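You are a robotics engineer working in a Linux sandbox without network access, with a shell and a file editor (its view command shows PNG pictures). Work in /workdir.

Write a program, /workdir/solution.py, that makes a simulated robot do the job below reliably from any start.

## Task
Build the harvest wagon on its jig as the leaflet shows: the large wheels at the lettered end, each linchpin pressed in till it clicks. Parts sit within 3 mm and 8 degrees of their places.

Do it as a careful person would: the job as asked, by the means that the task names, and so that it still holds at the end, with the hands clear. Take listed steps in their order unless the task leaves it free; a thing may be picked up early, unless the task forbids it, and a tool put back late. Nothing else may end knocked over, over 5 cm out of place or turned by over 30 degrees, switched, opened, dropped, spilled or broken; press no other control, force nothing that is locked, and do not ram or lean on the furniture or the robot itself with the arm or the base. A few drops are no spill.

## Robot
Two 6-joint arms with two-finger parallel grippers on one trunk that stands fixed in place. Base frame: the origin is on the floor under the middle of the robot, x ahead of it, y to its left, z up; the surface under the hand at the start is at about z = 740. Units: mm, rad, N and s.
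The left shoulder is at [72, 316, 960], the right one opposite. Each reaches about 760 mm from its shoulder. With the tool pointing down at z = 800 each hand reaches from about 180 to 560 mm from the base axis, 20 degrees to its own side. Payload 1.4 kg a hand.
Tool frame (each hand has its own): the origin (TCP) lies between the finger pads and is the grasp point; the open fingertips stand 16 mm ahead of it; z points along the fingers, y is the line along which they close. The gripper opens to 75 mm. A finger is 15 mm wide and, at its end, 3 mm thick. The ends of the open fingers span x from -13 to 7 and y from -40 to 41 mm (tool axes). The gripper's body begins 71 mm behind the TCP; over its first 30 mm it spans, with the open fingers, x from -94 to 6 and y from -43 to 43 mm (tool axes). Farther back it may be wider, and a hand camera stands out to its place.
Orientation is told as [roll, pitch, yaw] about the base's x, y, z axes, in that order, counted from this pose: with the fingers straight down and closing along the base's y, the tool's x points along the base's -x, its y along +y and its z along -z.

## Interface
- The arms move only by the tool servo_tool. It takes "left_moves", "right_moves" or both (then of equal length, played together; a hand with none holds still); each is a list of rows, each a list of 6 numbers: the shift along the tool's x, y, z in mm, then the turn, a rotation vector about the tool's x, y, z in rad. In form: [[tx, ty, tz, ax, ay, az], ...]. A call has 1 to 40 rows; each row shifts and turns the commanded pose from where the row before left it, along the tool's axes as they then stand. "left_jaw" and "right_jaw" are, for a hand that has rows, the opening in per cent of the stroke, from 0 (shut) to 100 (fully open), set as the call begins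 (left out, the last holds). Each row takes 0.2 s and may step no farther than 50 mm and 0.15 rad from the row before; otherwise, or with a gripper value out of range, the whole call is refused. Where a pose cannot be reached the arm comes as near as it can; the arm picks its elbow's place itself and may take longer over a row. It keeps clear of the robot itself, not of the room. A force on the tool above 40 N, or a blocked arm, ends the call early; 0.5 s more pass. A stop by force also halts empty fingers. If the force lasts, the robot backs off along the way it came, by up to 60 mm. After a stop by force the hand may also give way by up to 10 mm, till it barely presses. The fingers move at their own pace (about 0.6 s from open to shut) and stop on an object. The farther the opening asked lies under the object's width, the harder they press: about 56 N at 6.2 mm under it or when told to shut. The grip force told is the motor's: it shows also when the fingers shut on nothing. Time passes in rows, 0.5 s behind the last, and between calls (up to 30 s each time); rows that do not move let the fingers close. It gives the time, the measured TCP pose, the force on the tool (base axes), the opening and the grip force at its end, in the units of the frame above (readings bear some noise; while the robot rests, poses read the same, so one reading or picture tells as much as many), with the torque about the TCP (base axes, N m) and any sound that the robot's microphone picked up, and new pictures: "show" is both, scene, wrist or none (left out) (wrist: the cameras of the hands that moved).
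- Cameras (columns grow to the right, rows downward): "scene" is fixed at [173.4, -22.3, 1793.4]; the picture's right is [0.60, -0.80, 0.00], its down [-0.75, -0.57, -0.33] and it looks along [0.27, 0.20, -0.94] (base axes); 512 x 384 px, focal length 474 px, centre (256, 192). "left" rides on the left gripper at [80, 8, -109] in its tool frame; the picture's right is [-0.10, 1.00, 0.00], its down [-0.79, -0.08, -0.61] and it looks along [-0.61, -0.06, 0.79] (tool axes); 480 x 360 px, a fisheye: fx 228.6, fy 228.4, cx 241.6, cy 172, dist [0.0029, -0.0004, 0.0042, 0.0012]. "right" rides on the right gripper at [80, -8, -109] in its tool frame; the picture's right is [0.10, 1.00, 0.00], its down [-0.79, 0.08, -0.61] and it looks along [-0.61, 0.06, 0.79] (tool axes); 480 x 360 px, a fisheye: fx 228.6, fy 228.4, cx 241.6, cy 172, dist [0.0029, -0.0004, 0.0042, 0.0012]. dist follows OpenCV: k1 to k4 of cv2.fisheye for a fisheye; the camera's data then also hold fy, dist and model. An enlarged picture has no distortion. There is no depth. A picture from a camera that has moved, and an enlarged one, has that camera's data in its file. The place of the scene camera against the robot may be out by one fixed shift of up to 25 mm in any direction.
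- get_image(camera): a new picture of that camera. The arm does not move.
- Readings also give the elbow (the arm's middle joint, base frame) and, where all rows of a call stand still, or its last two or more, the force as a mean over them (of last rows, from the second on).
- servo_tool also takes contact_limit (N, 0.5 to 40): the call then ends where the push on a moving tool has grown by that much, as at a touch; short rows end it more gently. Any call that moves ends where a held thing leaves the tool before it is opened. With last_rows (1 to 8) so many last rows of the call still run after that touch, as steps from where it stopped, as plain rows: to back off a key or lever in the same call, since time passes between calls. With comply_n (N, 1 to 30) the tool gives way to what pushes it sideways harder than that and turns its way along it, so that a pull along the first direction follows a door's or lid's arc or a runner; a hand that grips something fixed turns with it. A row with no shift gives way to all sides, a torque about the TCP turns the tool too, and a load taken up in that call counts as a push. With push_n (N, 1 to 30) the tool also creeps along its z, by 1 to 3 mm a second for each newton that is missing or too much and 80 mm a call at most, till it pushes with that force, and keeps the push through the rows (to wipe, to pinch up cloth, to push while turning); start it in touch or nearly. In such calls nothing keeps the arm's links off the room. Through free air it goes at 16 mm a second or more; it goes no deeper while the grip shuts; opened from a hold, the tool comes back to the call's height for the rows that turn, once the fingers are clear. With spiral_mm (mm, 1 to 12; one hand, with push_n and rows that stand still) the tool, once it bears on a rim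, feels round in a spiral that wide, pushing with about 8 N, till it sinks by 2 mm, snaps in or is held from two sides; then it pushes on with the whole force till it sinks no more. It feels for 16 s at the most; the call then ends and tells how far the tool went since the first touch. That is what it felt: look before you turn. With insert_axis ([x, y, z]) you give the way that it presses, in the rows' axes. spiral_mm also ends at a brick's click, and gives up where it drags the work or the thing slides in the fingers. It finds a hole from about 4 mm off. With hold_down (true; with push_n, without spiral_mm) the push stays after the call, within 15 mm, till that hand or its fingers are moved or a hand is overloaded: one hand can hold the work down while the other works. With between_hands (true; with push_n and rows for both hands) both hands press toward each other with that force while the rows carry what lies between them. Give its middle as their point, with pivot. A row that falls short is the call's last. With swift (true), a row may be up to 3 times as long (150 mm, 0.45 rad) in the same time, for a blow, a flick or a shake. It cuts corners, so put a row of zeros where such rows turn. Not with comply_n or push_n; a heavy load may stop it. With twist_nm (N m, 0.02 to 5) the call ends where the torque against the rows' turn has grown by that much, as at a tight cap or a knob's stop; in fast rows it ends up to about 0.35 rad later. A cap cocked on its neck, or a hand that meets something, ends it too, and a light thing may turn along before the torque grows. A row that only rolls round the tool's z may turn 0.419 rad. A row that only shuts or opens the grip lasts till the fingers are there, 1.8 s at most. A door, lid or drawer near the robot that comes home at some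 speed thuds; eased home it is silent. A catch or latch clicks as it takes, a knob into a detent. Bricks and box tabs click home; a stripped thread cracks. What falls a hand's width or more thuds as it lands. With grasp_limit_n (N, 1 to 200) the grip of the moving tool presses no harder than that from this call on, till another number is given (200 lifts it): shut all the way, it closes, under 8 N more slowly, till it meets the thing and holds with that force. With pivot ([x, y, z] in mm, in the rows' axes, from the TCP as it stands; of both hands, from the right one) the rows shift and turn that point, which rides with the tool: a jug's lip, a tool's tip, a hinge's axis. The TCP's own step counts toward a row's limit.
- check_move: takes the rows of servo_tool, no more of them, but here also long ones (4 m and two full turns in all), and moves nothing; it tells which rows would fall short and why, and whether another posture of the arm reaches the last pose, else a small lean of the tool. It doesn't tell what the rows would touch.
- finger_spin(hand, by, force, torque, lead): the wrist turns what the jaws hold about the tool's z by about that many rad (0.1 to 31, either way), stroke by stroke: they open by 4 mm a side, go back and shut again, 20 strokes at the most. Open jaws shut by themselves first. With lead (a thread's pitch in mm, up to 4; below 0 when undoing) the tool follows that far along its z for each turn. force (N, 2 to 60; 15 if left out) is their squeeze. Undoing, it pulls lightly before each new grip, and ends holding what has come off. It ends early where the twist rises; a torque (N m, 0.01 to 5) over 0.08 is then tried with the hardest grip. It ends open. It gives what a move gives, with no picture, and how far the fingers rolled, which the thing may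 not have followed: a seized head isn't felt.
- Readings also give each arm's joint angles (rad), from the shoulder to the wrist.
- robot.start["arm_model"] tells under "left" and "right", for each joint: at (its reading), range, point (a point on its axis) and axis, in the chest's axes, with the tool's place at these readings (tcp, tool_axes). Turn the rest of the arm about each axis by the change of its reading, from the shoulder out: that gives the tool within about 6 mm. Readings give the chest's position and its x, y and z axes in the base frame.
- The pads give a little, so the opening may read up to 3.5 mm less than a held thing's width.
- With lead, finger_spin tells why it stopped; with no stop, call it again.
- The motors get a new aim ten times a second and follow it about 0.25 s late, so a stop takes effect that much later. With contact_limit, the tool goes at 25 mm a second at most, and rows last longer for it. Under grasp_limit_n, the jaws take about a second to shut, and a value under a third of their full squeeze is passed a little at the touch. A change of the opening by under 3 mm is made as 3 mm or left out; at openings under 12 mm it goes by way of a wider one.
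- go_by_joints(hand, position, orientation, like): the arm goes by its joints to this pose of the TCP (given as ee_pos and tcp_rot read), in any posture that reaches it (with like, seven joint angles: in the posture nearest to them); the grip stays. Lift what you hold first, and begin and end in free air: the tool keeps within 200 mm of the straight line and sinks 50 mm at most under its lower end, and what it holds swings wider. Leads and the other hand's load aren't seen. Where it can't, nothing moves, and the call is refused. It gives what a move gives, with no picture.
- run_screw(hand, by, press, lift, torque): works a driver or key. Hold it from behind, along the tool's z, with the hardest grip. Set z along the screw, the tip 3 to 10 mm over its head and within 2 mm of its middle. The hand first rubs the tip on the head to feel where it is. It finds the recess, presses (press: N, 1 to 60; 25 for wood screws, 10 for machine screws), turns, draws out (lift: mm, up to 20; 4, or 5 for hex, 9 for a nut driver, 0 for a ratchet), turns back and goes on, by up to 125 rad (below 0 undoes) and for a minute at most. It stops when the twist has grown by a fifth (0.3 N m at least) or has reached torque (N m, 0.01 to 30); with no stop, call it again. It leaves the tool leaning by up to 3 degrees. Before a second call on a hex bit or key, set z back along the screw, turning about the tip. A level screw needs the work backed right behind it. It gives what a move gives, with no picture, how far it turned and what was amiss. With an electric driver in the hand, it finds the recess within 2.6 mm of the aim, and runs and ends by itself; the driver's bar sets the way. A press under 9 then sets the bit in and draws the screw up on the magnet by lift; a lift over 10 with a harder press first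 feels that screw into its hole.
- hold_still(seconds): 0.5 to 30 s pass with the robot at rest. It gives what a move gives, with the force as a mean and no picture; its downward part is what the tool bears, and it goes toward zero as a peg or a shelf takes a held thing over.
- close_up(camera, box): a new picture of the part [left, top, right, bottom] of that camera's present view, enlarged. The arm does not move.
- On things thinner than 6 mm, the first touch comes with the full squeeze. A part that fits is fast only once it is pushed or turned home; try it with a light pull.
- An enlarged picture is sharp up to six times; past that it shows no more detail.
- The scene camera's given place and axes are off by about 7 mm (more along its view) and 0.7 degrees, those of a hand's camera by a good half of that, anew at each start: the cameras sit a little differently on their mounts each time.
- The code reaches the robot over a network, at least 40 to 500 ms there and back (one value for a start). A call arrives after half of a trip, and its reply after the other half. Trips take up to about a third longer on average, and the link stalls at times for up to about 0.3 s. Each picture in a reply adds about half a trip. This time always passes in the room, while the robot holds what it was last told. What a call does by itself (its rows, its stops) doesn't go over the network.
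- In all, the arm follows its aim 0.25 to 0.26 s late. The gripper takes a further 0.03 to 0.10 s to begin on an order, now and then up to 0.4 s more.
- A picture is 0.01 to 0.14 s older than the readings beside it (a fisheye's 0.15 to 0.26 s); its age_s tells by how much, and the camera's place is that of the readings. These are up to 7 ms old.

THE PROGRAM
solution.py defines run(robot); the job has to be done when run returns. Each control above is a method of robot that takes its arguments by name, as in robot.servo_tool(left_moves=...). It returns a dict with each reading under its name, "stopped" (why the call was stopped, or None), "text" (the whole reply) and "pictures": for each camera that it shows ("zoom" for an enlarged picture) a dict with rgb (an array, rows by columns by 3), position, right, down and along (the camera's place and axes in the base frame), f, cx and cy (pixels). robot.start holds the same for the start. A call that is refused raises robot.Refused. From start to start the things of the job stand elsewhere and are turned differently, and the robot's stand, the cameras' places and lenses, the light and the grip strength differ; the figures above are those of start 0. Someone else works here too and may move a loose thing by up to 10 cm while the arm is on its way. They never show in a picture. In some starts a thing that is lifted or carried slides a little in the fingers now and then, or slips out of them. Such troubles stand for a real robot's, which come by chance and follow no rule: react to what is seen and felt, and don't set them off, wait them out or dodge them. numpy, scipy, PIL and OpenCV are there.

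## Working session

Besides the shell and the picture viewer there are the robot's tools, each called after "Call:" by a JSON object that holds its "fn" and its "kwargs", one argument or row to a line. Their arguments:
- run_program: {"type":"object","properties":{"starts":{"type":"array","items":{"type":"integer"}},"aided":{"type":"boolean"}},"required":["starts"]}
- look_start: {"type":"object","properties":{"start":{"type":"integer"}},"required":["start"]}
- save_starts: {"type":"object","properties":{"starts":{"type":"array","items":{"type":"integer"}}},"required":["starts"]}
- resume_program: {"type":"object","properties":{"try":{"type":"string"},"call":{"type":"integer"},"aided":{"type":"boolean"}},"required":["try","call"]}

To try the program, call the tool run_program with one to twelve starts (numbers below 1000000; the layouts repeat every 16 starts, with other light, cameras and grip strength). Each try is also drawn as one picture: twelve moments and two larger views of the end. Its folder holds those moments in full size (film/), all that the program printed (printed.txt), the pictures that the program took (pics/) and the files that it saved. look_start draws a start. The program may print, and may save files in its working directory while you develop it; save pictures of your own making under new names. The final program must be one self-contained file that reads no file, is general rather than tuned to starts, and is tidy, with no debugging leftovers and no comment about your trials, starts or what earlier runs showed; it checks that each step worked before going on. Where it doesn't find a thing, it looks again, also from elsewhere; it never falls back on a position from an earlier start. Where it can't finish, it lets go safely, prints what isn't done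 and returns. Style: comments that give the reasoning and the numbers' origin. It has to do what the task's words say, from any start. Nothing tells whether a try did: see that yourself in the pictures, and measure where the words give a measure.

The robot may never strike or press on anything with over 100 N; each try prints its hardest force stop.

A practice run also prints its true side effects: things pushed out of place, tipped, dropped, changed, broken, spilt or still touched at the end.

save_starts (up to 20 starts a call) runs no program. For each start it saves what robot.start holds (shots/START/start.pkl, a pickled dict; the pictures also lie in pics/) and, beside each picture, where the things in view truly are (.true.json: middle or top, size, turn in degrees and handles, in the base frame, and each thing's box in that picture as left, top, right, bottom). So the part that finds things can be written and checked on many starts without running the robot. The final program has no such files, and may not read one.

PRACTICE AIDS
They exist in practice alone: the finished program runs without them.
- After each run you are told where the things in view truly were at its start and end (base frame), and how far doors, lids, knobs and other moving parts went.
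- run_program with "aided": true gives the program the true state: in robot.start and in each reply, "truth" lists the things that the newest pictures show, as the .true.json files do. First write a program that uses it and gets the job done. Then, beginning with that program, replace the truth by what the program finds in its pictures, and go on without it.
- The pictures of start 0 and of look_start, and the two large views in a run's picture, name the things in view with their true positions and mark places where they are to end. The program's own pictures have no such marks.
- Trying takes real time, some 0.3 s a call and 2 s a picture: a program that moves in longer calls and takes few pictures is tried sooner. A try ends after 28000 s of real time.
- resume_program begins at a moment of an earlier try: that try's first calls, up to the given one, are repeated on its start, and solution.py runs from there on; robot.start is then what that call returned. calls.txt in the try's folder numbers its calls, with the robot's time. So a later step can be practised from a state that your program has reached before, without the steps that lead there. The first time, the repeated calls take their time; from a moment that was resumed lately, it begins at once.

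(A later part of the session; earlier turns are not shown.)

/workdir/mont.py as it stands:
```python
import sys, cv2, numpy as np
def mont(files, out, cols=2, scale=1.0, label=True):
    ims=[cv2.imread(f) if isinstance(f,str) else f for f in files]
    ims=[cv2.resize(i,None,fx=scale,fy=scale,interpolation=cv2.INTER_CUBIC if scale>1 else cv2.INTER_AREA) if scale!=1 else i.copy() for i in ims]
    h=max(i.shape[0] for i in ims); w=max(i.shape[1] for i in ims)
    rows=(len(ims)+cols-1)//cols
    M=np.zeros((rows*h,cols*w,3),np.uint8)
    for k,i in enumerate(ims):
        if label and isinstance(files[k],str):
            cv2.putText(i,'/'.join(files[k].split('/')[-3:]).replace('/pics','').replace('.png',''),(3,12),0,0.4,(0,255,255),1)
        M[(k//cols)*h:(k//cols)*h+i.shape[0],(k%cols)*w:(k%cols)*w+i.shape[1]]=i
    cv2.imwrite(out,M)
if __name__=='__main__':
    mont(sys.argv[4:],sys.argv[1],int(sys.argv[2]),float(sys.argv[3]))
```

Call:
{"fn": "run_program", "kwargs": {
  "starts": [192,193,194,195,196,197]
}}

```text
start 192: the program ran to its end; ended at 1329 s after 621 calls; force stops 0; side effects: none; picture: runs/044_start192/film.png
truly, at the start (base frame, mm): large wheel middle [469.0, 406.0, 775.0], turned 160.0 degrees; small wheel middle [572.0, 368.0, 769.0], turned -20.0 degrees; stake side middle [544.0, 442.0, 769.0], turned -110.0 degrees; large wheel middle [410.0, 33.0, 775.0], turned 178.0 degrees; small wheel middle [520.0, 30.0, 769.0], turned -2.0 degrees; stake side middle [466.0, -28.0, 769.0], turned -92.0 degrees; wagon pumpkin middle [507.0, -170.0, 766.0], turned -131.0 degrees; linchpin middle [299.0, 202.0, 757.0], turned -98.0 degrees; linchpin middle [436.0, 300.0, 745.0], turned -118.0 degrees; linchpin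 middle [351.0, 225.0, 745.0], turned -82.0 degrees; linchpin middle [321.0, 61.0, 745.0], turned 103.0 degrees; brown kit box right front ear middle [319.0, -371.0, 741.0], turned to -0.0 degrees (shut 90.0, open 0.0); brown kit box right side middle [319.0, -478.0, 741.0], turned to 0.0 degrees (shut 90.0, open 0.0); linchpin block middle [296.0, 180.0, 748.0], turned -98.0 degrees; brown kit box front wall middle [430.0, -373.0, 741.0], turned to -0.0 degrees (shut 90.0, open 0.0); brown kit box wall top middle [430.0, -345.0, 741.0], turned to -0.0 degrees (shut 90.0, open 0.0)
truly, at the end (base frame, mm): large wheel middle [416.0, 228.0, 775.0], turned -180.0 degrees; small wheel middle [540.0, 229.0, 769.0], turned 0.0 degrees; stake side middle [478.0, 207.0, 821.0], turned -90.0 degrees; large wheel middle [417.0, 111.0, 776.0], turned -180.0 degrees; small wheel middle [541.0, 112.0, 769.0], turned 0.0 degrees; stake side middle [479.0, 133.0, 821.0], turned -90.0 degrees; wagon pumpkin middle [479.0, 169.0, 834.0], turned -79.0 degrees; linchpin middle [416.0, 246.0, 782.0], turned -67.0 degrees; linchpin middle [541.0, 93.0, 776.0], turned -155.0 degrees; linchpin middle [417.0, 93.0, 782.0], turned -129.0 degrees; linchpin middle [540.0, 246.0, 776.0], turned -127.0 degrees; brown kit box right front ear middle [319.0, -371.0, 741.0], turned to -0.0 degrees (shut 90.0, open 0.0); brown kit box inner wall middle [430.0, -318.0, 741.0], turned to 0.0 degrees (shut 90.0, open 0.0); brown kit box wall top middle [430.0, -345.0, 741.0], turned to -0.0 degrees (shut 90.0, open 0.0); brown kit box front wall middle [430.0, -373.0, 741.0], turned to -0.0 degrees (shut 90.0, open 0.0); brown kit box right side middle [319.0, -478.0, 741.0], turned to 0.0 degrees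 (shut 90.0, open 0.0)
truly, parts that move: brown kit box right front ear turns from 90 (shut) to 0 (open) degrees: -0 at the start, -0 to -0 on the way, -0 at the end; brown kit box right side turns from 90 (shut) to 0 (open) degrees: 0 at the start, 0 to 0 on the way, 0 at the end; brown kit box front wall turns from 90 (shut) to 0 (open) degrees: -0 at the start, -0 to -0 on the way, -0 at the end; brown kit box wall top turns from 90 (shut) to 0 (open) degrees: -0 at the start, -0 to -0 on the way, -0 at the end; brown kit box inner wall turns from 90 (shut) to 0 (open) degrees: 0 at the start, 0 to 0 on the way, 0 at the end; brown kit box left front ear turns from 90 (shut) to 0 (open) degrees: -0 at the start, -0 to -0 on the way, -0 at the end
front left linchpin: the front left wheel has slid out
The wagon is built.

start 193: the program ran to its end; ended at 1182 s after 583 calls; force stops 0; side effects: none; picture: runs/044_start193/film.png
truly, at the start (base frame, mm): large wheel middle [509.0, 396.0, 775.0], turned -168.0 degrees; small wheel middle [617.0, 419.0, 769.0], turned 12.0 degrees; stake side middle [554.0, 467.0, 769.0], turned -78.0 degrees; large wheel middle [397.0, 85.0, 775.0], turned 163.0 degrees; small wheel middle [502.0, 54.0, 769.0], turned -16.0 degrees; stake side middle [435.0, 11.0, 769.0], turned -106.0 degrees; wagon pumpkin middle [612.0, 35.0, 766.0], turned -165.0 degrees; linchpin middle [256.0, 232.0, 745.0], turned 99.0 degrees; linchpin middle [403.0, 333.0, 745.0], turned 27.0 degrees; linchpin middle [283.0, 154.0, 745.0], turned 54.0 degrees; linchpin middle [290.0, 35.0, 745.0], turned 9.0 degrees; brown kit box wall top middle [430.0, -295.0, 741.0], turned to -0.0 degrees (shut 90.0, open 0.0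); brown kit box front wall middle [430.0, -323.0, 741.0], turned to -0.0 degrees (shut 90.0, open 0.0); brown kit box inner wall middle [430.0, -268.0, 741.0], turned to 0.0 degrees (shut 90.0, open 0.0); brown kit box right front ear middle [319.0, -321.0, 741.0], turned to -0.0 degrees (shut 90.0, open 0.0); brown kit box middle [430.0, -428.0, 741.0], turned 180.0 degrees
truly, at the end (base frame, mm): large wheel middle [416.0, 279.0, 775.0], turned 0.0 degrees; small wheel middle [541.0, 280.0, 769.0], turned -180.0 degrees; stake side middle [478.0, 257.0, 821.0], turned -89.0 degrees; large wheel middle [417.0, 162.0, 776.0], turned 0.0 degrees; small wheel middle [541.0, 163.0, 769.0], turned 0.0 degrees; stake side middle [479.0, 183.0, 821.0], turned -90.0 degrees; wagon pumpkin middle [479.0, 220.0, 834.0], turned -148.0 degrees; linchpin middle [540.0, 297.0, 776.0], turned 126.0 degrees; linchpin middle [416.0, 296.0, 782.0], turned 113.0 degrees; linchpin middle [541.0, 144.0, 776.0], turned -162.0 degrees; linchpin middle [417.0, 143.0, 782.0], turned 175.0 degrees; brown kit box right front ear middle [319.0, -321.0, 741.0], turned to -0.0 degrees (shut 90.0, open 0.0); brown kit box wall top middle [430.0, -295.0, 741.0], turned to -0.0 degrees (shut 90.0, open 0.0); brown kit box inner wall middle [430.0, -268.0, 741.0], turned to 0.0 degrees (shut 90.0, open 0.0); brown kit box front wall middle [430.0, -323.0, 741.0], turned to -0.0 degrees (shut 90.0, open 0.0); brown kit box right side middle [319.0, -428.0, 741.0], turned to 0.0 degrees (shut 90.0, open 0.0)
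truly, parts that move: brown kit box wall top turns from 90 (shut) to 0 (open) degrees: -0 at the start, -0 to -0 on the way, -0 at the end; brown kit box front wall turns from 90 (shut) to 0 (open) degrees: -0 at the start, -0 to -0 on the way, -0 at the end; brown kit box inner wall turns from 90 (shut) to 0 (open) degrees: 0 at the start, 0 to 0 on the way, 0 at the end; brown kit box right front ear turns from 90 (shut) to 0 (open) degrees: -0 at the start, -0 to -0 on the way, -0 at the end; brown kit box right side turns from 90 (shut) to 0 (open) degrees: 0 at the start, 0 to 0 on the way, 0 at the end; brown kit box left front ear turns from 90 (shut) to 0 (open) degrees: -0 at the start, -0 to -0 on the way, -0 at the end
pumpkin: stopped in row 4 (left hand): the held thing left the tool; the commanded pose is now the measured one
The wagon is built.

start 194: the program ran to its end; ended at 1801 s after 709 calls; force stops 0; side effects: none; picture: runs/044_start194/film.png
truly, at the start (base frame, mm): large wheel middle [462.0, 351.0, 775.0], turned -159.0 degrees; small wheel middle [565.0, 390.0, 769.0], turned 20.0 degrees; stake side middle [495.0, 428.0, 769.0], turned -70.0 degrees; large wheel middle [301.0, 22.0, 775.0], turned -174.0 degrees; small wheel middle [410.0, 33.0, 769.0], turned 6.0 degrees; stake side middle [365.0, -32.0, 769.0], turned -84.0 degrees; wagon pumpkin middle [521.0, -4.0, 766.0], turned -106.0 degrees; linchpin middle [312.0, 238.0, 745.0], turned 10.0 degrees; linchpin middle [231.0, 244.0, 745.0], turned 91.0 degrees; linchpin middle [210.0, 164.0, 745.0], turned -17.0 degrees; linchpin middle [245.0, 108.0, 745.0], turned -175.0 degrees; brown kit box inner wall middle [380.0, -318.0, 741.0], turned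 to 0.0 degrees (shut 90.0, open 0.0); brown kit box wall top middle [380.0, -345.0, 741.0], turned to -0.0 degrees (shut 90.0, open 0.0); brown kit box front wall middle [380.0, -373.0, 741.0], turned to -0.0 degrees (shut 90.0, open 0.0); brown kit box left front ear middle [491.0, -371.0, 741.0], turned to -0.0 degrees (shut 90.0, open 0.0); brown kit box right front ear middle [269.0, -371.0, 741.0], turned to -0.0 degrees (shut 90.0, open 0.0)
truly, at the end (base frame, mm): large wheel middle [366.0, 229.0, 775.0], turned 0.0 degrees; small wheel middle [490.0, 228.0, 769.0], turned 0.0 degrees; stake side middle [429.0, 207.0, 821.0], turned -90.0 degrees; large wheel middle [367.0, 113.0, 775.0], turned 180.0 degrees; small wheel middle [490.0, 112.0, 769.0], turned 0.0 degrees; stake side middle [428.0, 133.0, 821.0], turned -90.0 degrees; wagon pumpkin middle [429.0, 170.0, 834.0], turned -68.0 degrees; linchpin middle [490.0, 94.0, 776.0], turned -178.0 degrees; linchpin middle [367.0, 247.0, 782.0], turned 120.0 degrees; linchpin middle [366.0, 94.0, 782.0], turned -76.0 degrees; linchpin middle [491.0, 247.0, 776.0], turned 113.0 degrees; brown kit box right front ear middle [269.0, -371.0, 741.0], turned to -0.0 degrees (shut 90.0, open 0.0); brown kit box inner wall middle [380.0, -318.0, 741.0], turned to 0.0 degrees (shut 90.0, open 0.0); brown kit box wall top middle [380.0, -345.0, 741.0], turned to -0.0 degrees (shut 90.0, open 0.0); brown kit box front wall middle [380.0, -373.0, 741.0], turned to -0.0 degrees (shut 90.0, open 0.0); brown kit box right side middle [269.0, -478.0, 741.0], turned to 0.0 degrees (shut 90.0, open 0.0)
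truly, parts that move: brown kit box inner wall turns from 90 (shut) to 0 (open) degrees: 0 at the start, 0 to 0 on the way, 0 at the end; brown kit box wall top turns from 90 (shut) to 0 (open) degrees: -0 at the start, -0 to -0 on the way, -0 at the end; brown kit box front wall turns from 90 (shut) to 0 (open) degrees: -0 at the start, -0 to -0 on the way, -0 at the end; brown kit box left front ear turns from 90 (shut) to 0 (open) degrees: -0 at the start, -0 to -0 on the way, -0 at the end; brown kit box right front ear turns from 90 (shut) to 0 (open) degrees: -0 at the start, -0 to -0 on the way, -0 at the end; brown kit box right side turns from 90 (shut) to 0 (open) degrees: 0 at the start, 0 to 0 on the way, 0 at the end
rear right linchpin: the linchpin has to be taken anew
front left linchpin: the linchpin has to be taken anew
front left linchpin: the front left wheel has slid out
The wagon is built.

start 195: the program ran to its end; ended at 1415 s after 728 calls; force stops 0; side effects: none; picture: runs/044_start195/film.png
truly, at the start (base frame, mm): large wheel middle [442.0, 363.0, 775.0], turned -158.0 degrees; small wheel middle [544.0, 405.0, 769.0], turned 22.0 degrees; stake side middle [473.0, 441.0, 769.0], turned -68.0 degrees; large wheel middle [320.0, 20.0, 775.0], turned -171.0 degrees; small wheel middle [428.0, 37.0, 769.0], turned 9.0 degrees; stake side middle [386.0, -30.0, 769.0], turned -81.0 degrees; wagon pumpkin middle [548.0, 27.0, 766.0], turned 101.0 degrees; linchpin middle [282.0, 336.0, 745.0], turned -8.0 degrees; linchpin middle [342.0, 338.0, 745.0], turned 178.0 degrees; linchpin middle [320.0, 148.0, 757.0], turned -90.0 degrees; linchpin middle [347.0, 105.0, 745.0], turned -17.0 degrees; brown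 kit box inner wall middle [430.0, -318.0, 741.0], turned to 0.0 degrees (shut 90.0, open 0.0); brown kit box wall top middle [430.0, -345.0, 741.0], turned to -0.0 degrees (shut 90.0, open 0.0); brown kit box front wall middle [430.0, -373.0, 741.0], turned to -0.0 degrees (shut 90.0, open 0.0); brown kit box right front ear middle [319.0, -371.0, 741.0], turned to -0.0 degrees (shut 90.0, open 0.0); brown kit box left front ear middle [541.0, -371.0, 741.0], turned to -0.0 degrees (shut 90.0, open 0.0)
truly, at the end (base frame, mm): large wheel middle [416.0, 228.0, 775.0], turned 0.0 degrees; small wheel middle [540.0, 229.0, 769.0], turned 0.0 degrees; stake side middle [478.0, 207.0, 821.0], turned -89.0 degrees; large wheel middle [417.0, 111.0, 775.0], turned -180.0 degrees; small wheel middle [541.0, 112.0, 769.0], turned 0.0 degrees; stake side middle [479.0, 133.0, 821.0], turned -90.0 degrees; wagon pumpkin middle [479.0, 170.0, 834.0], turned 120.0 degrees; linchpin middle [417.0, 93.0, 782.0], turned -134.0 degrees; linchpin middle [540.0, 247.0, 776.0], turned 11.0 degrees; linchpin middle [416.0, 246.0, 782.0], turned -20.0 degrees; linchpin middle [541.0, 94.0, 776.0], turned -176.0 degrees; brown kit box right front ear middle [319.0, -371.0, 741.0], turned to -0.0 degrees (shut 90.0, open 0.0); brown kit box inner wall middle [430.0, -318.0, 741.0], turned to 0.0 degrees (shut 90.0, open 0.0); brown kit box wall top middle [430.0, -345.0, 741.0], turned to -0.0 degrees (shut 90.0, open 0.0); brown kit box front wall middle [430.0, -373.0, 741.0], turned to -0.0 degrees (shut 90.0, open 0.0); brown kit box right side middle [319.0, -478.0, 741.0], turned to 0.0 degrees (shut 90.0, open 0.0)
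truly, parts that move: brown kit box inner wall turns from 90 (shut) to 0 (open) degrees: 0 at the start, 0 to 0 on the way, 0 at the end; brown kit box wall top turns from 90 (shut) to 0 (open) degrees: -0 at the start, -0 to -0 on the way, -0 at the end; brown kit box front wall turns from 90 (shut) to 0 (open) degrees: -0 at the start, -0 to -0 on the way, -0 at the end; brown kit box right front ear turns from 90 (shut) to 0 (open) degrees: -0 at the start, -0 to -0 on the way, -0 at the end; brown kit box left front ear turns from 90 (shut) to 0 (open) degrees: -0 at the start, -0 to -0 on the way, -0 at the end; brown kit box right side turns from 90 (shut) to 0 (open) degrees: 0 at the start, 0 to 0 on the way, 0 at the end
The wagon is built.

start 196: the program ran to its end; ended at 1340 s after 647 calls; force stops 0; side effects: none; picture: runs/044_start196/film.png
truly, at the start (base frame, mm): large wheel middle [514.0, 443.0, 775.0], turned -160.0 degrees; small wheel middle [618.0, 480.0, 769.0], turned 19.0 degrees; stake side middle [549.0, 519.0, 769.0], turned -70.0 degrees; large wheel middle [426.0, 132.0, 775.0], turned 176.0 degrees; small wheel middle [536.0, 125.0, 769.0], turned -3.0 degrees; stake side middle [481.0, 68.0, 769.0], turned -94.0 degrees; wagon pumpkin middle [479.0, -38.0, 766.0], turned -89.0 degrees; linchpin middle [320.0, 292.0, 757.0], turned -90.0 degrees; linchpin middle [392.0, 416.0, 745.0], turned -149.0 degrees; linchpin middle [285.0, 201.0, 745.0], turned -123.0 degrees; linchpin middle [283.0, 135.0, 745.0], turned -106.0 degrees; brown kit box front wall middle [430.0, -273.0, 741.0], turned to -0.0 degrees (shut 90.0, open 0.0); brown kit box wall top middle [430.0, -245.0, 741.0], turned to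 -0.0 degrees (shut 90.0, open 0.0); brown kit box right front ear middle [319.0, -271.0, 741.0], turned to -0.0 degrees (shut 90.0, open 0.0); brown kit box inner wall middle [430.0, -218.0, 741.0], turned to 0.0 degrees (shut 90.0, open 0.0); brown kit box middle [430.0, -378.0, 741.0], turned 180.0 degrees
truly, at the end (base frame, mm): large wheel middle [417.0, 328.0, 775.0], turned 1.0 degrees; small wheel middle [542.0, 212.0, 769.0], turned -179.0 degrees; stake side middle [480.0, 233.0, 821.0], turned -90.0 degrees; large wheel middle [418.0, 211.0, 775.0], turned 1.0 degrees; small wheel middle [541.0, 329.0, 769.0], turned 1.0 degrees; stake side middle [479.0, 307.0, 821.0], turned -90.0 degrees; wagon pumpkin middle [480.0, 270.0, 834.0], turned -60.0 degrees; linchpin middle [417.0, 346.0, 782.0], turned -63.0 degrees; linchpin middle [541.0, 347.0, 776.0], turned -55.0 degrees; linchpin middle [542.0, 194.0, 776.0], turned -108.0 degrees; linchpin middle [418.0, 193.0, 782.0], turned -12.0 degrees; brown kit box right front ear middle [319.0, -271.0, 741.0], turned to -0.0 degrees (shut 90.0, open 0.0); brown kit box right side middle [319.0, -378.0, 741.0], turned to 0.0 degrees (shut 90.0, open 0.0); brown kit box front wall middle [430.0, -273.0, 741.0], turned to -0.0 degrees (shut 90.0, open 0.0); brown kit box wall top middle [430.0, -245.0, 741.0], turned to -0.0 degrees (shut 90.0, open 0.0); brown kit box middle [430.0, -378.0, 741.0], turned 180.0 degrees
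truly, parts that move: brown kit box front wall turns from 90 (shut) to 0 (open) degrees: -0 at the start, -0 to -0 on the way, -0 at the end; brown kit box wall top turns from 90 (shut) to 0 (open) degrees: -0 at the start, -0 to -0 on the way, -0 at the end; brown kit box right front ear turns from 90 (shut) to 0 (open) degrees: -0 at the start, -0 to -0 on the way, -0 at the end; brown kit box inner wall turns from 90 (shut) to 0 (open) degrees: 0 at the start, 0 to 0 on the way, 0 at the end; brown kit box right side turns from 90 (shut) to 0 (open) degrees: 0 at the start, 0 to 0 on the way, 0 at the end; brown kit box left front ear turns from 90 (shut) to 0 (open) degrees: -0 at the start, -0 to -0 on the way, -0 at the end
The wagon is built.

start 197: the program ran to its end; ended at 1340 s after 676 calls; force stops 0; side effects: none; picture: runs/044_start197/film.png
truly, at the start (base frame, mm): large wheel middle [359.0, 349.0, 775.0], turned 178.0 degrees; small wheel middle [469.0, 344.0, 769.0], turned -3.0 degrees; stake side middle [419.0, 407.0, 769.0], turned -92.0 degrees; large wheel middle [467.0, 16.0, 775.0], turned -173.0 degrees; small wheel middle [576.0, 30.0, 769.0], turned 7.0 degrees; stake side middle [532.0, -36.0, 769.0], turned -83.0 degrees; wagon pumpkin middle [728.0, 71.0, 766.0], turned 176.0 degrees; linchpin middle [321.0, 200.0, 745.0], turned 77.0 degrees; linchpin middle [447.0, 291.0, 745.0], turned -178.0 degrees; linchpin middle [305.0, 151.0, 745.0], turned 103.0 degrees; linchpin middle [387.0, 15.0, 745.0], turned 13.0 degrees; brown kit box right front ear middle [369.0, -371.0, 741.0], turned to -0.0 degrees (shut 90.0, open 0.0); brown kit box right side middle [369.0, -478.0, 741.0], turned to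 0.0 degrees (shut 90.0, open 0.0); linchpin block middle [370.0, 170.0, 748.0], turned -90.0 degrees; wheel rack middle [418.0, 377.0, 748.0], turned -92.0 degrees; brown kit box front wall middle [480.0, -373.0, 741.0], turned to -0.0 degrees (shut 90.0, open 0.0)
truly, at the end (base frame, mm): large wheel middle [466.0, 229.0, 775.0], turned 0.0 degrees; small wheel middle [590.0, 229.0, 769.0], turned 0.0 degrees; stake side middle [528.0, 207.0, 821.0], turned -90.0 degrees; large wheel middle [467.0, 111.0, 775.0], turned -180.0 degrees; small wheel middle [590.0, 112.0, 770.0], turned -180.0 degrees; stake side middle [529.0, 133.0, 821.0], turned -90.0 degrees; wagon pumpkin middle [529.0, 171.0, 834.0], turned 179.0 degrees; linchpin middle [590.0, 247.0, 776.0], turned 88.0 degrees; linchpin middle [590.0, 94.0, 776.0], turned -149.0 degrees; linchpin middle [466.0, 247.0, 782.0], turned 4.0 degrees; linchpin middle [466.0, 94.0, 782.0], turned -171.0 degrees; brown kit box right front ear middle [369.0, -371.0, 741.0], turned to -0.0 degrees (shut 90.0, open 0.0); wheel rack middle [418.0, 376.0, 748.0], turned -92.0 degrees; brown kit box right side middle [369.0, -478.0, 741.0], turned to 0.0 degrees (shut 90.0, open 0.0); brown kit box inner wall middle [480.0, -318.0, 741.0], turned to 0.0 degrees (shut 90.0, open 0.0); brown kit box wall top middle [480.0, -345.0, 741.0], turned to -0.0 degrees (shut 90.0, open 0.0)
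truly, parts that move: brown kit box right front ear turns from 90 (shut) to 0 (open) degrees: -0 at the start, -0 to -0 on the way, -0 at the end; brown kit box right side turns from 90 (shut) to 0 (open) degrees: 0 at the start, 0 to 0 on the way, 0 at the end; brown kit box front wall turns from 90 (shut) to 0 (open) degrees: -0 at the start, -0 to -0 on the way, -0 at the end; brown kit box wall top turns from 90 (shut) to 0 (open) degrees: -0 at the start, -0 to -0 on the way, -0 at the end; brown kit box inner wall turns from 90 (shut) to 0 (open) degrees: 0 at the start, 0 to 0 on the way, 0 at the end; brown kit box left side turns from 90 (shut) to 0 (open) degrees: 0 at the start, 0 to 0 on the way, 0 at the end; brown kit box left front ear turns from 90 (shut) to 0 (open) degrees: -0 at the start, -0 to -0 on the way, -0 at the end
rear left linchpin: the linchpin is not where it was
front left linchpin: the front left wheel has slid out
The wagon is built.
```

```bash
cd /workdir; md5sum solution.py; for s in 192 193 194 195 196 197; do echo $s $(grep -c "snap" runs/044_start$s/calls.txt); done; tail -3 runs/044_start193/calls.txt | cut -c1-200
```

```text
7dbfb6165d7906187491443bf20619d8  solution.py
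192 0
193 0
194 0
195 0
196 0
197 0
581 1180.7 s close_up
582 1181.3 s get_image
583 1181.5 s close_up
```

View /workdir/runs/044_start193/film.png

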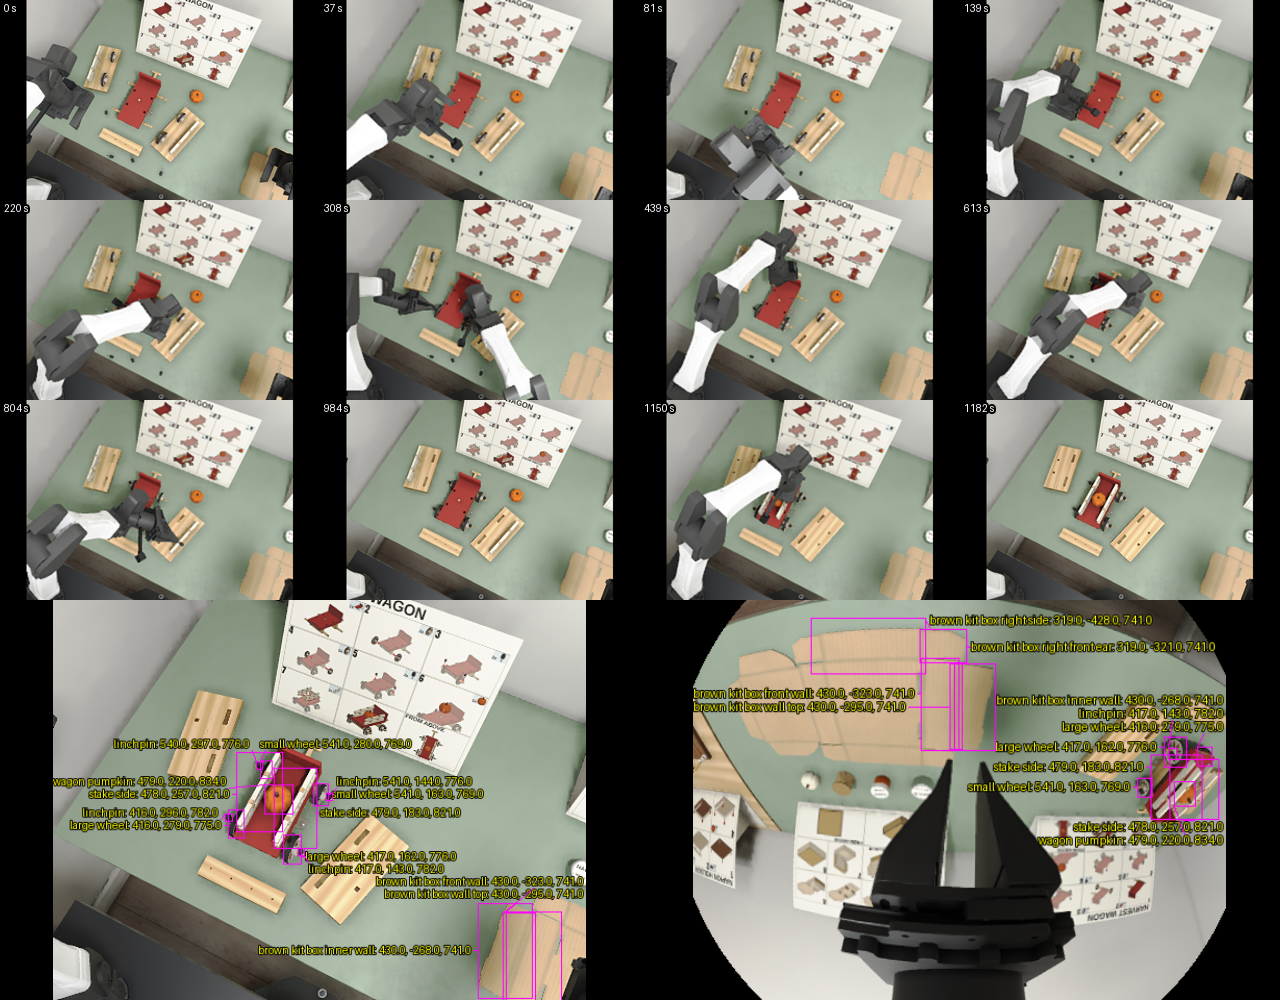

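Call:
{"fn": "run_program", "kwargs": {
  "starts": [198,199,200,201,202,203]
}}

```text
start 198: the program ran to its end; ended at 1780 s after 816 calls; force stops 0; side effects: none; picture: runs/045_start198/film.png
truly, at the start (base frame, mm): large wheel middle [331.0, 103.0, 775.0], turned -174.0 degrees; small wheel middle [441.0, 114.0, 769.0], turned 6.0 degrees; stake side middle [383.0, 169.0, 769.0], turned -84.0 degrees; large wheel middle [324.0, -194.0, 775.0], turned -178.0 degrees; small wheel middle [434.0, -190.0, 769.0], turned 2.0 degrees; stake side middle [384.0, -252.0, 769.0], turned -88.0 degrees; wagon pumpkin middle [591.0, -276.0, 766.0], turned -6.0 degrees; linchpin middle [230.0, 120.0, 745.0], turned 28.0 degrees; linchpin middle [231.0, 79.0, 745.0], turned 137.0 degrees; linchpin middle [216.0, -92.0, 745.0], turned 137.0 degrees; linchpin middle [246.0, -161.0, 745.0], turned 35.0 degrees; linchpin block middle [270.0, -30.0, 748.0], turned -90.0 degrees; wheel rack middle [383.0, -222.0, 748.0], turned -88.0 degrees; wagon bed middle [457.0, -30.0, 805.0], turned -90.0 degrees; wheel rack middle [386.0, 139.0, 748.0], turned -84.0 degrees; brown kit box inner wall middle [380.0, -518.0, 741.0], turned to 0.0 degrees (shut 90.0, open 0.0)
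truly, at the end (base frame, mm): large wheel middle [368.0, 28.0, 775.0], turned -180.0 degrees; small wheel middle [492.0, 28.0, 769.0], turned -180.0 degrees; stake side middle [430.0, 7.0, 821.0], turned -90.0 degrees; large wheel middle [368.0, -89.0, 775.0], turned -180.0 degrees; small wheel middle [492.0, -88.0, 769.0], turned -180.0 degrees; stake side middle [430.0, -68.0, 821.0], turned -90.0 degrees; wagon pumpkin middle [430.0, -30.0, 834.0], turned 38.0 degrees; linchpin middle [492.0, 46.0, 776.0], turned -119.0 degrees; linchpin middle [492.0, -107.0, 776.0], turned -75.0 degrees; linchpin middle [368.0, -107.0, 782.0], turned -20.0 degrees; linchpin middle [368.0, 46.0, 782.0], turned 28.0 degrees; brown kit box right front ear middle [269.0, -571.0, 741.0], turned to -0.0 degrees (shut 90.0, open 0.0); brown kit box inner wall middle [380.0, -518.0, 741.0], turned to 0.0 degrees (shut 90.0, open 0.0); brown kit box wall top middle [380.0, -545.0, 741.0], turned to -0.0 degrees (shut 90.0, open 0.0); brown kit box front wall middle [380.0, -573.0, 741.0], turned to -0.0 degrees (shut 90.0, open 0.0); wheel rack middle [386.0, 139.0, 748.0], turned -84.0 degrees
truly, parts that move: brown kit box inner wall turns from 90 (shut) to 0 (open) degrees: 0 at the start, 0 to 0 on the way, 0 at the end; brown kit box right front ear turns from 90 (shut) to 0 (open) degrees: -0 at the start, -0 to -0 on the way, -0 at the end; brown kit box wall top turns from 90 (shut) to 0 (open) degrees: -0 at the start, -0 to -0 on the way, -0 at the end; brown kit box front wall turns from 90 (shut) to 0 (open) degrees: -0 at the start, -0 to -0 on the way, -0 at the end; brown kit box right side turns from 90 (shut) to 0 (open) degrees: 0 at the start, 0 to 0 on the way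, 0 at the end; brown kit box left front ear turns from 90 (shut) to 0 (open) degrees: -0 at the start, -0 to -0 on the way, -0 at the end
rear left linchpin: the linchpin has to be taken anew
front right wheel: the front right wheel is not home
front left linchpin: the front left wheel has slid out
The wagon is built.

start 199: the program ran to its end; ended at 1476 s after 750 calls; force stops 0; side effects: none; picture: runs/045_start199/film.png
truly, at the start (base frame, mm): large wheel middle [375.0, 437.0, 775.0], turned 152.0 degrees; small wheel middle [472.0, 385.0, 769.0], turned -28.0 degrees; stake side middle [454.0, 463.0, 769.0], turned -118.0 degrees; large wheel middle [338.0, 89.0, 775.0], turned 174.0 degrees; small wheel middle [447.0, 77.0, 769.0], turned -6.0 degrees; stake side middle [389.0, 23.0, 769.0], turned -96.0 degrees; wagon pumpkin middle [602.0, -37.0, 766.0], turned 43.0 degrees; linchpin middle [254.0, 383.0, 745.0], turned -157.0 degrees; linchpin middle [305.0, 375.0, 745.0], turned 89.0 degrees; linchpin middle [324.0, 220.0, 757.0], turned -89.0 degrees; linchpin middle [294.0, 197.0, 745.0], turned 176.0 degrees; brown kit box wall top middle [430.0, -295.0, 741.0], turned to -0.0 degrees (shut 90.0, open 0.0); brown kit box front wall middle [430.0, -323.0, 741.0], turned to -0.0 degrees (shut 90.0, open 0.0); brown kit box inner wall middle [430.0, -268.0, 741.0], turned to 0.0 degrees (shut 90.0, open 0.0); brown kit box right front ear middle [319.0, -321.0, 741.0], turned to -0.0 degrees (shut 90.0, open 0.0); brown kit box middle [430.0, -428.0, 741.0], turned 180.0 degrees
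truly, at the end (base frame, mm): large wheel middle [417.0, 279.0, 775.0], turned -180.0 degrees; small wheel middle [541.0, 279.0, 770.0], turned -180.0 degrees; stake side middle [479.0, 257.0, 821.0], turned -90.0 degrees; large wheel middle [417.0, 162.0, 775.0], turned -180.0 degrees; small wheel middle [541.0, 161.0, 769.0], turned 0.0 degrees; stake side middle [479.0, 183.0, 821.0], turned -90.0 degrees; wagon pumpkin middle [479.0, 220.0, 834.0], turned 104.0 degrees; linchpin middle [541.0, 144.0, 776.0], turned -149.0 degrees; linchpin middle [541.0, 297.0, 776.0], turned -74.0 degrees; linchpin middle [417.0, 297.0, 782.0], turned -71.0 degrees; linchpin middle [417.0, 144.0, 782.0], turned 4.0 degrees; brown kit box right front ear middle [319.0, -321.0, 741.0], turned to -0.0 degrees (shut 90.0, open 0.0); brown kit box right side middle [319.0, -428.0, 741.0], turned to 0.0 degrees (shut 90.0, open 0.0); wheel rack middle [440.0, 436.0, 748.0], turned -118.0 degrees; brown kit box front wall middle [430.0, -323.0, 741.0], turned to -0.0 degrees (shut 90.0, open 0.0); brown kit box wall top middle [430.0, -295.0, 741.0], turned to -0.0 degrees (shut 90.0, open 0.0)
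truly, parts that move: brown kit box wall top turns from 90 (shut) to 0 (open) degrees: -0 at the start, -0 to -0 on the way, -0 at the end; brown kit box front wall turns from 90 (shut) to 0 (open) degrees: -0 at the start, -0 to -0 on the way, -0 at the end; brown kit box inner wall turns from 90 (shut) to 0 (open) degrees: 0 at the start, 0 to 0 on the way, 0 at the end; brown kit box right front ear turns from 90 (shut) to 0 (open) degrees: -0 at the start, -0 to -0 on the way, -0 at the end; brown kit box right side turns from 90 (shut) to 0 (open) degrees: 0 at the start, 0 to 0 on the way, 0 at the end; brown kit box left front ear turns from 90 (shut) to 0 (open) degrees: -0 at the start, -0 to -0 on the way, -0 at the end
The wagon is built.

start 200: the program ran to its end; ended at 1558 s after 660 calls; force stops 0; side effects: none; picture: runs/045_start200/film.png
truly, at the start (base frame, mm): large wheel middle [412.0, 443.0, 775.0], turned -160.0 degrees; small wheel middle [515.0, 481.0, 769.0], turned 20.0 degrees; stake side middle [445.0, 519.0, 769.0], turned -70.0 degrees; large wheel middle [447.0, 87.0, 775.0], turned -168.0 degrees; small wheel middle [554.0, 110.0, 769.0], turned 12.0 degrees; stake side middle [516.0, 41.0, 769.0], turned -78.0 degrees; wagon pumpkin middle [729.0, 36.0, 766.0], turned 10.0 degrees; linchpin middle [331.0, 284.0, 745.0], turned -42.0 degrees; linchpin middle [335.0, 380.0, 745.0], turned 164.0 degrees; linchpin middle [410.0, 290.0, 745.0], turned 90.0 degrees; linchpin middle [342.0, 152.0, 745.0], turned 94.0 degrees; brown kit box right front ear middle [369.0, -271.0, 741.0], turned to -0.0 degrees (shut 90.0, open 0.0); brown kit box right side middle [369.0, -378.0, 741.0], turned to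 0.0 degrees (shut 90.0, open 0.0); brown kit box front wall middle [480.0, -273.0, 741.0], turned to -0.0 degrees (shut 90.0, open 0.0); brown kit box wall top middle [480.0, -245.0, 741.0], turned to -0.0 degrees (shut 90.0, open 0.0); brown kit box middle [480.0, -378.0, 741.0], turned 180.0 degrees
truly, at the end (base frame, mm): large wheel middle [468.0, 327.0, 775.0], turned -180.0 degrees; stake side middle [531.0, 306.0, 821.0], turned -90.0 degrees; large wheel middle [468.0, 210.0, 775.0], turned 0.0 degrees; small wheel middle [592.0, 211.0, 769.0], turned 0.0 degrees; stake side middle [531.0, 232.0, 821.0], turned -90.0 degrees; wagon pumpkin middle [530.0, 269.0, 834.0], turned 20.0 degrees; linchpin middle [468.0, 346.0, 782.0], turned 64.0 degrees; linchpin middle [592.0, 193.0, 776.0], turned 169.0 degrees; linchpin middle [468.0, 193.0, 782.0], turned 168.0 degrees; linchpin middle [592.0, 346.0, 776.0], turned 122.0 degrees; brown kit box right front ear middle [369.0, -271.0, 741.0], turned to -0.0 degrees (shut 90.0, open 0.0); brown kit box right side middle [369.0, -378.0, 741.0], turned to 0.0 degrees (shut 90.0, open 0.0); wheel rack middle [456.0, 491.0, 748.0], turned -70.0 degrees; brown kit box front wall middle [480.0, -273.0, 741.0], turned to -0.0 degrees (shut 90.0, open 0.0); brown kit box right back ear middle [370.0, -484.0, 741.0], turned to 0.0 degrees (shut 90.0, open 0.0); brown kit box wall top middle [480.0, -245.0, 741.0], turned to -0.0 degrees (shut 90.0, open 0.0)
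truly, parts that move: brown kit box right front ear turns from 90 (shut) to 0 (open) degrees: -0 at the start, -0 to -0 on the way, -0 at the end; brown kit box right side turns from 90 (shut) to 0 (open) degrees: 0 at the start, 0 to 0 on the way, 0 at the end; brown kit box front wall turns from 90 (shut) to 0 (open) degrees: -0 at the start, -0 to -0 on the way, -0 at the end; brown kit box wall top turns from 90 (shut) to 0 (open) degrees: -0 at the start, -0 to -0 on the way, -0 at the end; brown kit box right back ear turns from 90 (shut) to 0 (open) degrees: 0 at the start, 0 to 0 on the way, 0 at the end; brown kit box inner wall turns from 90 (shut) to 0 (open) degrees: 0 at the start, 0 to 0 on the way, 0 at the end
pumpkin: the pumpkin has slipped
pumpkin: the pumpkin is not home
pumpkin: the pumpkin is not home
The wagon is built.

start 201: the program ran to its end; ended at 1340 s after 648 calls; force stops 0; side effects: none; picture: runs/045_start201/film.png
truly, at the start (base frame, mm): large wheel middle [468.0, 234.0, 775.0], turned 173.0 degrees; small wheel middle [577.0, 222.0, 769.0], turned -7.0 degrees; stake side middle [532.0, 287.0, 769.0], turned -97.0 degrees; large wheel middle [389.0, -66.0, 775.0], turned 172.0 degrees; small wheel middle [498.0, -82.0, 769.0], turned -8.0 degrees; stake side middle [438.0, -134.0, 769.0], turned -98.0 degrees; wagon pumpkin middle [610.0, -155.0, 766.0], turned -173.0 degrees; linchpin middle [316.0, 224.0, 745.0], turned 47.0 degrees; linchpin middle [366.0, 261.0, 745.0], turned -129.0 degrees; linchpin middle [261.0, 26.0, 745.0], turned 169.0 degrees; linchpin middle [288.0, -73.0, 745.0], turned -131.0 degrees; brown kit box right front ear middle [319.0, -471.0, 741.0], turned to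 -0.0 degrees (shut 90.0, open 0.0); brown kit box inner wall middle [430.0, -418.0, 741.0], turned to 0.0 degrees (shut 90.0, open 0.0); brown kit box wall top middle [430.0, -445.0, 741.0], turned to -0.0 degrees (shut 90.0, open 0.0); brown kit box front wall middle [430.0, -473.0, 741.0], turned to -0.0 degrees (shut 90.0, open 0.0); brown kit box right side middle [319.0, -578.0, 741.0], turned to 0.0 degrees (shut 90.0, open 0.0)
truly, at the end (base frame, mm): large wheel middle [416.0, 129.0, 775.0], turned -180.0 degrees; small wheel middle [540.0, 129.0, 769.0], turned 0.0 degrees; stake side middle [478.0, 107.0, 821.0], turned -89.0 degrees; large wheel middle [417.0, 11.0, 775.0], turned -180.0 degrees; small wheel middle [541.0, 13.0, 769.0], turned 0.0 degrees; stake side middle [479.0, 33.0, 821.0], turned -90.0 degrees; wagon pumpkin middle [478.0, 71.0, 834.0], turned -143.0 degrees; linchpin middle [541.0, -6.0, 776.0], turned -44.0 degrees; linchpin middle [416.0, 146.0, 782.0], turned 107.0 degrees; linchpin middle [540.0, 147.0, 776.0], turned 4.0 degrees; linchpin middle [417.0, -7.0, 782.0], turned 34.0 degrees; brown kit box right front ear middle [319.0, -471.0, 741.0], turned to -0.0 degrees (shut 90.0, open 0.0); brown kit box inner wall middle [430.0, -418.0, 741.0], turned to 0.0 degrees (shut 90.0, open 0.0); brown kit box wall top middle [430.0, -445.0, 741.0], turned to -0.0 degrees (shut 90.0, open 0.0); brown kit box front wall middle [430.0, -473.0, 741.0], turned to -0.0 degrees (shut 90.0, open 0.0); brown kit box right side middle [319.0, -578.0, 741.0], turned to 0.0 degrees (shut 90.0, open 0.0)
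truly, parts that move: brown kit box right front ear turns from 90 (shut) to 0 (open) degrees: -0 at the start, -0 to -0 on the way, -0 at the end; brown kit box inner wall turns from 90 (shut) to 0 (open) degrees: 0 at the start, 0 to 0 on the way, 0 at the end; brown kit box wall top turns from 90 (shut) to 0 (open) degrees: -0 at the start, -0 to -0 on the way, -0 at the end; brown kit box front wall turns from 90 (shut) to 0 (open) degrees: -0 at the start, -0 to -0 on the way, -0 at the end; brown kit box right side turns from 90 (shut) to 0 (open) degrees: 0 at the start, 0 to 0 on the way, 0 at the end; brown kit box left front ear turns from 90 (shut) to 0 (open) degrees: -0 at the start, -0 to -0 on the way, -0 at the end
front right linchpin: the front right wheel has slid out
The wagon is built.

start 202: the program ran to its end; ended at 1422 s after 587 calls; force stops 0; side effects: none; picture: runs/045_start202/film.png
truly, at the start (base frame, mm): large wheel middle [429.0, 314.0, 775.0], turned -169.0 degrees; small wheel middle [537.0, 335.0, 769.0], turned 11.0 degrees; stake side middle [475.0, 384.0, 769.0], turned -79.0 degrees; large wheel middle [326.0, -37.0, 775.0], turned -179.0 degrees; small wheel middle [436.0, -35.0, 769.0], turned 1.0 degrees; stake side middle [385.0, -96.0, 769.0], turned -89.0 degrees; wagon pumpkin middle [441.0, -204.0, 766.0], turned -84.0 degrees; linchpin middle [357.0, 167.0, 745.0], turned -54.0 degrees; linchpin middle [383.0, 235.0, 745.0], turned -25.0 degrees; linchpin middle [261.0, 110.0, 745.0], turned -128.0 degrees; linchpin middle [267.0, 51.0, 745.0], turned 92.0 degrees; wheel rack middle [385.0, -66.0, 748.0], turned -89.0 degrees; linchpin block middle [320.0, 120.0, 748.0], turned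 -90.0 degrees; wagon bed middle [508.0, 120.0, 805.0], turned -90.0 degrees; wheel rack middle [480.0, 354.0, 748.0], turned -79.0 degrees
truly, at the end (base frame, mm): large wheel middle [417.0, 179.0, 775.0], turned 180.0 degrees; small wheel middle [541.0, 179.0, 769.0], turned 0.0 degrees; stake side middle [479.0, 156.0, 821.0], turned -90.0 degrees; large wheel middle [417.0, 62.0, 776.0], turned 0.0 degrees; small wheel middle [541.0, 62.0, 770.0], turned 0.0 degrees; stake side middle [480.0, 82.0, 821.0], turned -90.0 degrees; wagon pumpkin middle [479.0, 120.0, 834.0], turned -8.0 degrees; linchpin middle [417.0, 43.0, 782.0], turned -140.0 degrees; linchpin middle [541.0, 196.0, 775.0], turned 112.0 degrees; linchpin middle [541.0, 43.0, 776.0], turned -33.0 degrees; linchpin middle [417.0, 196.0, 782.0], turned 111.0 degrees; brown kit box right front ear middle [319.0, -421.0, 741.0], turned to -0.0 degrees (shut 90.0, open 0.0); brown kit box inner wall middle [430.0, -368.0, 741.0], turned to 0.0 degrees (shut 90.0, open 0.0); brown kit box wall top middle [430.0, -395.0, 741.0], turned to -0.0 degrees (shut 90.0, open 0.0); brown kit box front wall middle [430.0, -423.0, 741.0], turned to -0.0 degrees (shut 90.0, open 0.0); brown kit box right side middle [319.0, -528.0, 741.0], turned to 0.0 degrees (shut 90.0, open 0.0)
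truly, parts that move: brown kit box right front ear turns from 90 (shut) to 0 (open) degrees: -0 at the start, -0 to -0 on the way, -0 at the end; brown kit box inner wall turns from 90 (shut) to 0 (open) degrees: 0 at the start, 0 to 0 on the way, 0 at the end; brown kit box wall top turns from 90 (shut) to 0 (open) degrees: -0 at the start, -0 to -0 on the way, -0 at the end; brown kit box front wall turns from 90 (shut) to 0 (open) degrees: -0 at the start, -0 to -0 on the way, -0 at the end; brown kit box right side turns from 90 (shut) to 0 (open) degrees: 0 at the start, 0 to 0 on the way, 0 at the end; brown kit box left front ear turns from 90 (shut) to 0 (open) degrees: -0 at the start, -0 to -0 on the way, -0 at the end
The wagon is built.

start 203: the program ran to its end; ended at 1247 s after 649 calls; force stops 0; side effects: none; picture: runs/045_start203/film.png
truly, at the start (base frame, mm): large wheel middle [376.0, 319.0, 775.0], turned -171.0 degrees; small wheel middle [485.0, 335.0, 769.0], turned 8.0 degrees; stake side middle [425.0, 387.0, 769.0], turned -82.0 degrees; large wheel middle [454.0, -6.0, 775.0], turned 160.0 degrees; small wheel middle [558.0, -44.0, 769.0], turned -20.0 degrees; stake side middle [488.0, -82.0, 769.0], turned -110.0 degrees; wagon pumpkin middle [695.0, 20.0, 766.0], turned 164.0 degrees; linchpin middle [334.0, 199.0, 745.0], turned 43.0 degrees; linchpin middle [381.0, 237.0, 757.0], turned -89.0 degrees; linchpin middle [382.0, 149.0, 757.0], turned -89.0 degrees; linchpin middle [321.0, 53.0, 745.0], turned 56.0 degrees; brown kit box right front ear middle [369.0, -371.0, 741.0], turned to -0.0 degrees (shut 90.0, open 0.0); brown kit box inner wall middle [480.0, -318.0, 741.0], turned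 to 0.0 degrees (shut 90.0, open 0.0); brown kit box wall top middle [480.0, -345.0, 741.0], turned to -0.0 degrees (shut 90.0, open 0.0); brown kit box front wall middle [480.0, -373.0, 741.0], turned to -0.0 degrees (shut 90.0, open 0.0); brown kit box right side middle [369.0, -478.0, 741.0], turned to 0.0 degrees (shut 90.0, open 0.0)
truly, at the end (base frame, mm): large wheel middle [469.0, 229.0, 775.0], turned -180.0 degrees; small wheel middle [592.0, 227.0, 769.0], turned 0.0 degrees; stake side middle [530.0, 206.0, 821.0], turned -90.0 degrees; large wheel middle [469.0, 111.0, 775.0], turned -180.0 degrees; small wheel middle [593.0, 112.0, 769.0], turned 0.0 degrees; stake side middle [531.0, 132.0, 821.0], turned -90.0 degrees; wagon pumpkin middle [531.0, 169.0, 834.0], turned 143.0 degrees; linchpin middle [592.0, 93.0, 776.0], turned -112.0 degrees; linchpin middle [468.0, 246.0, 782.0], turned -12.0 degrees; linchpin middle [468.0, 93.0, 782.0], turned -48.0 degrees; linchpin middle [592.0, 246.0, 776.0], turned 154.0 degrees; brown kit box right front ear middle [369.0, -371.0, 741.0], turned to -0.0 degrees (shut 90.0, open 0.0); brown kit box inner wall middle [480.0, -318.0, 741.0], turned to 0.0 degrees (shut 90.0, open 0.0); brown kit box wall top middle [480.0, -345.0, 741.0], turned to -0.0 degrees (shut 90.0, open 0.0); brown kit box right side middle [369.0, -478.0, 741.0], turned to 0.0 degrees (shut 90.0, open 0.0); brown kit box front wall middle [480.0, -373.0, 741.0], turned to -0.0 degrees (shut 90.0, open 0.0)
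truly, parts that move: brown kit box right front ear turns from 90 (shut) to 0 (open) degrees: -0 at the start, -0 to -0 on the way, -0 at the end; brown kit box inner wall turns from 90 (shut) to 0 (open) degrees: 0 at the start, 0 to 0 on the way, 0 at the end; brown kit box wall top turns from 90 (shut) to 0 (open) degrees: -0 at the start, -0 to -0 on the way, -0 at the end; brown kit box front wall turns from 90 (shut) to 0 (open) degrees: -0 at the start, -0 to -0 on the way, -0 at the end; brown kit box right side turns from 90 (shut) to 0 (open) degrees: 0 at the start, 0 to 0 on the way, 0 at the end; brown kit box left front ear turns from 90 (shut) to 0 (open) degrees: -0 at the start, -0 to -0 on the way, -0 at the end
front left linchpin: the front left wheel has slid out
The wagon is built.
```

```bash
cd /workdir; md5sum solution.py; ls runs/045_start200/ ; ls runs/045_start200/pics | tail -8; ls runs/045_start200/film; python3 - <<'E'
import glob,cv2
from mont import mont
ims=[]
for s in (200,198,199,201,202,203):
    d=glob.glob(f'runs/045_start{s}')[0]
    f=sorted((f for f in glob.glob(d+'/pics/*zoom*.png')),key=lambda f:int(f.split('/')[-1].split('_')[0]))[-1]
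    im=cv2.imread(f); cv2.putText(im,str(s),(3,18),0,0.7,(0,0,0),2); ims.append(im); print(f)
mont(ims,'v/a.png',3,1)
E
```

```text
7dbfb6165d7906187491443bf20619d8  solution.py
calls.txt
film
film.png
pics
printed.txt
solution.py
711_scene.json
711_scene.png
712_zoom.json
712_zoom.png
713_scene.json
713_scene.png
714_zoom.json
714_zoom.png
00_0s.png
01_66s.png
02_110s.png
03_189s.png
04_288s.png
05_457s.png
06_635s.png
07_922s.png
08_1087s.png
09_1217s.png
10_1409s.png
11_1558s.png
runs/045_start200/pics/714_zoom.png
runs/045_start198/pics/873_zoom.png
runs/045_start199/pics/810_zoom.png
runs/045_start201/pics/702_zoom.png
runs/045_start202/pics/641_zoom.png
runs/045_start203/pics/704_zoom.png
```

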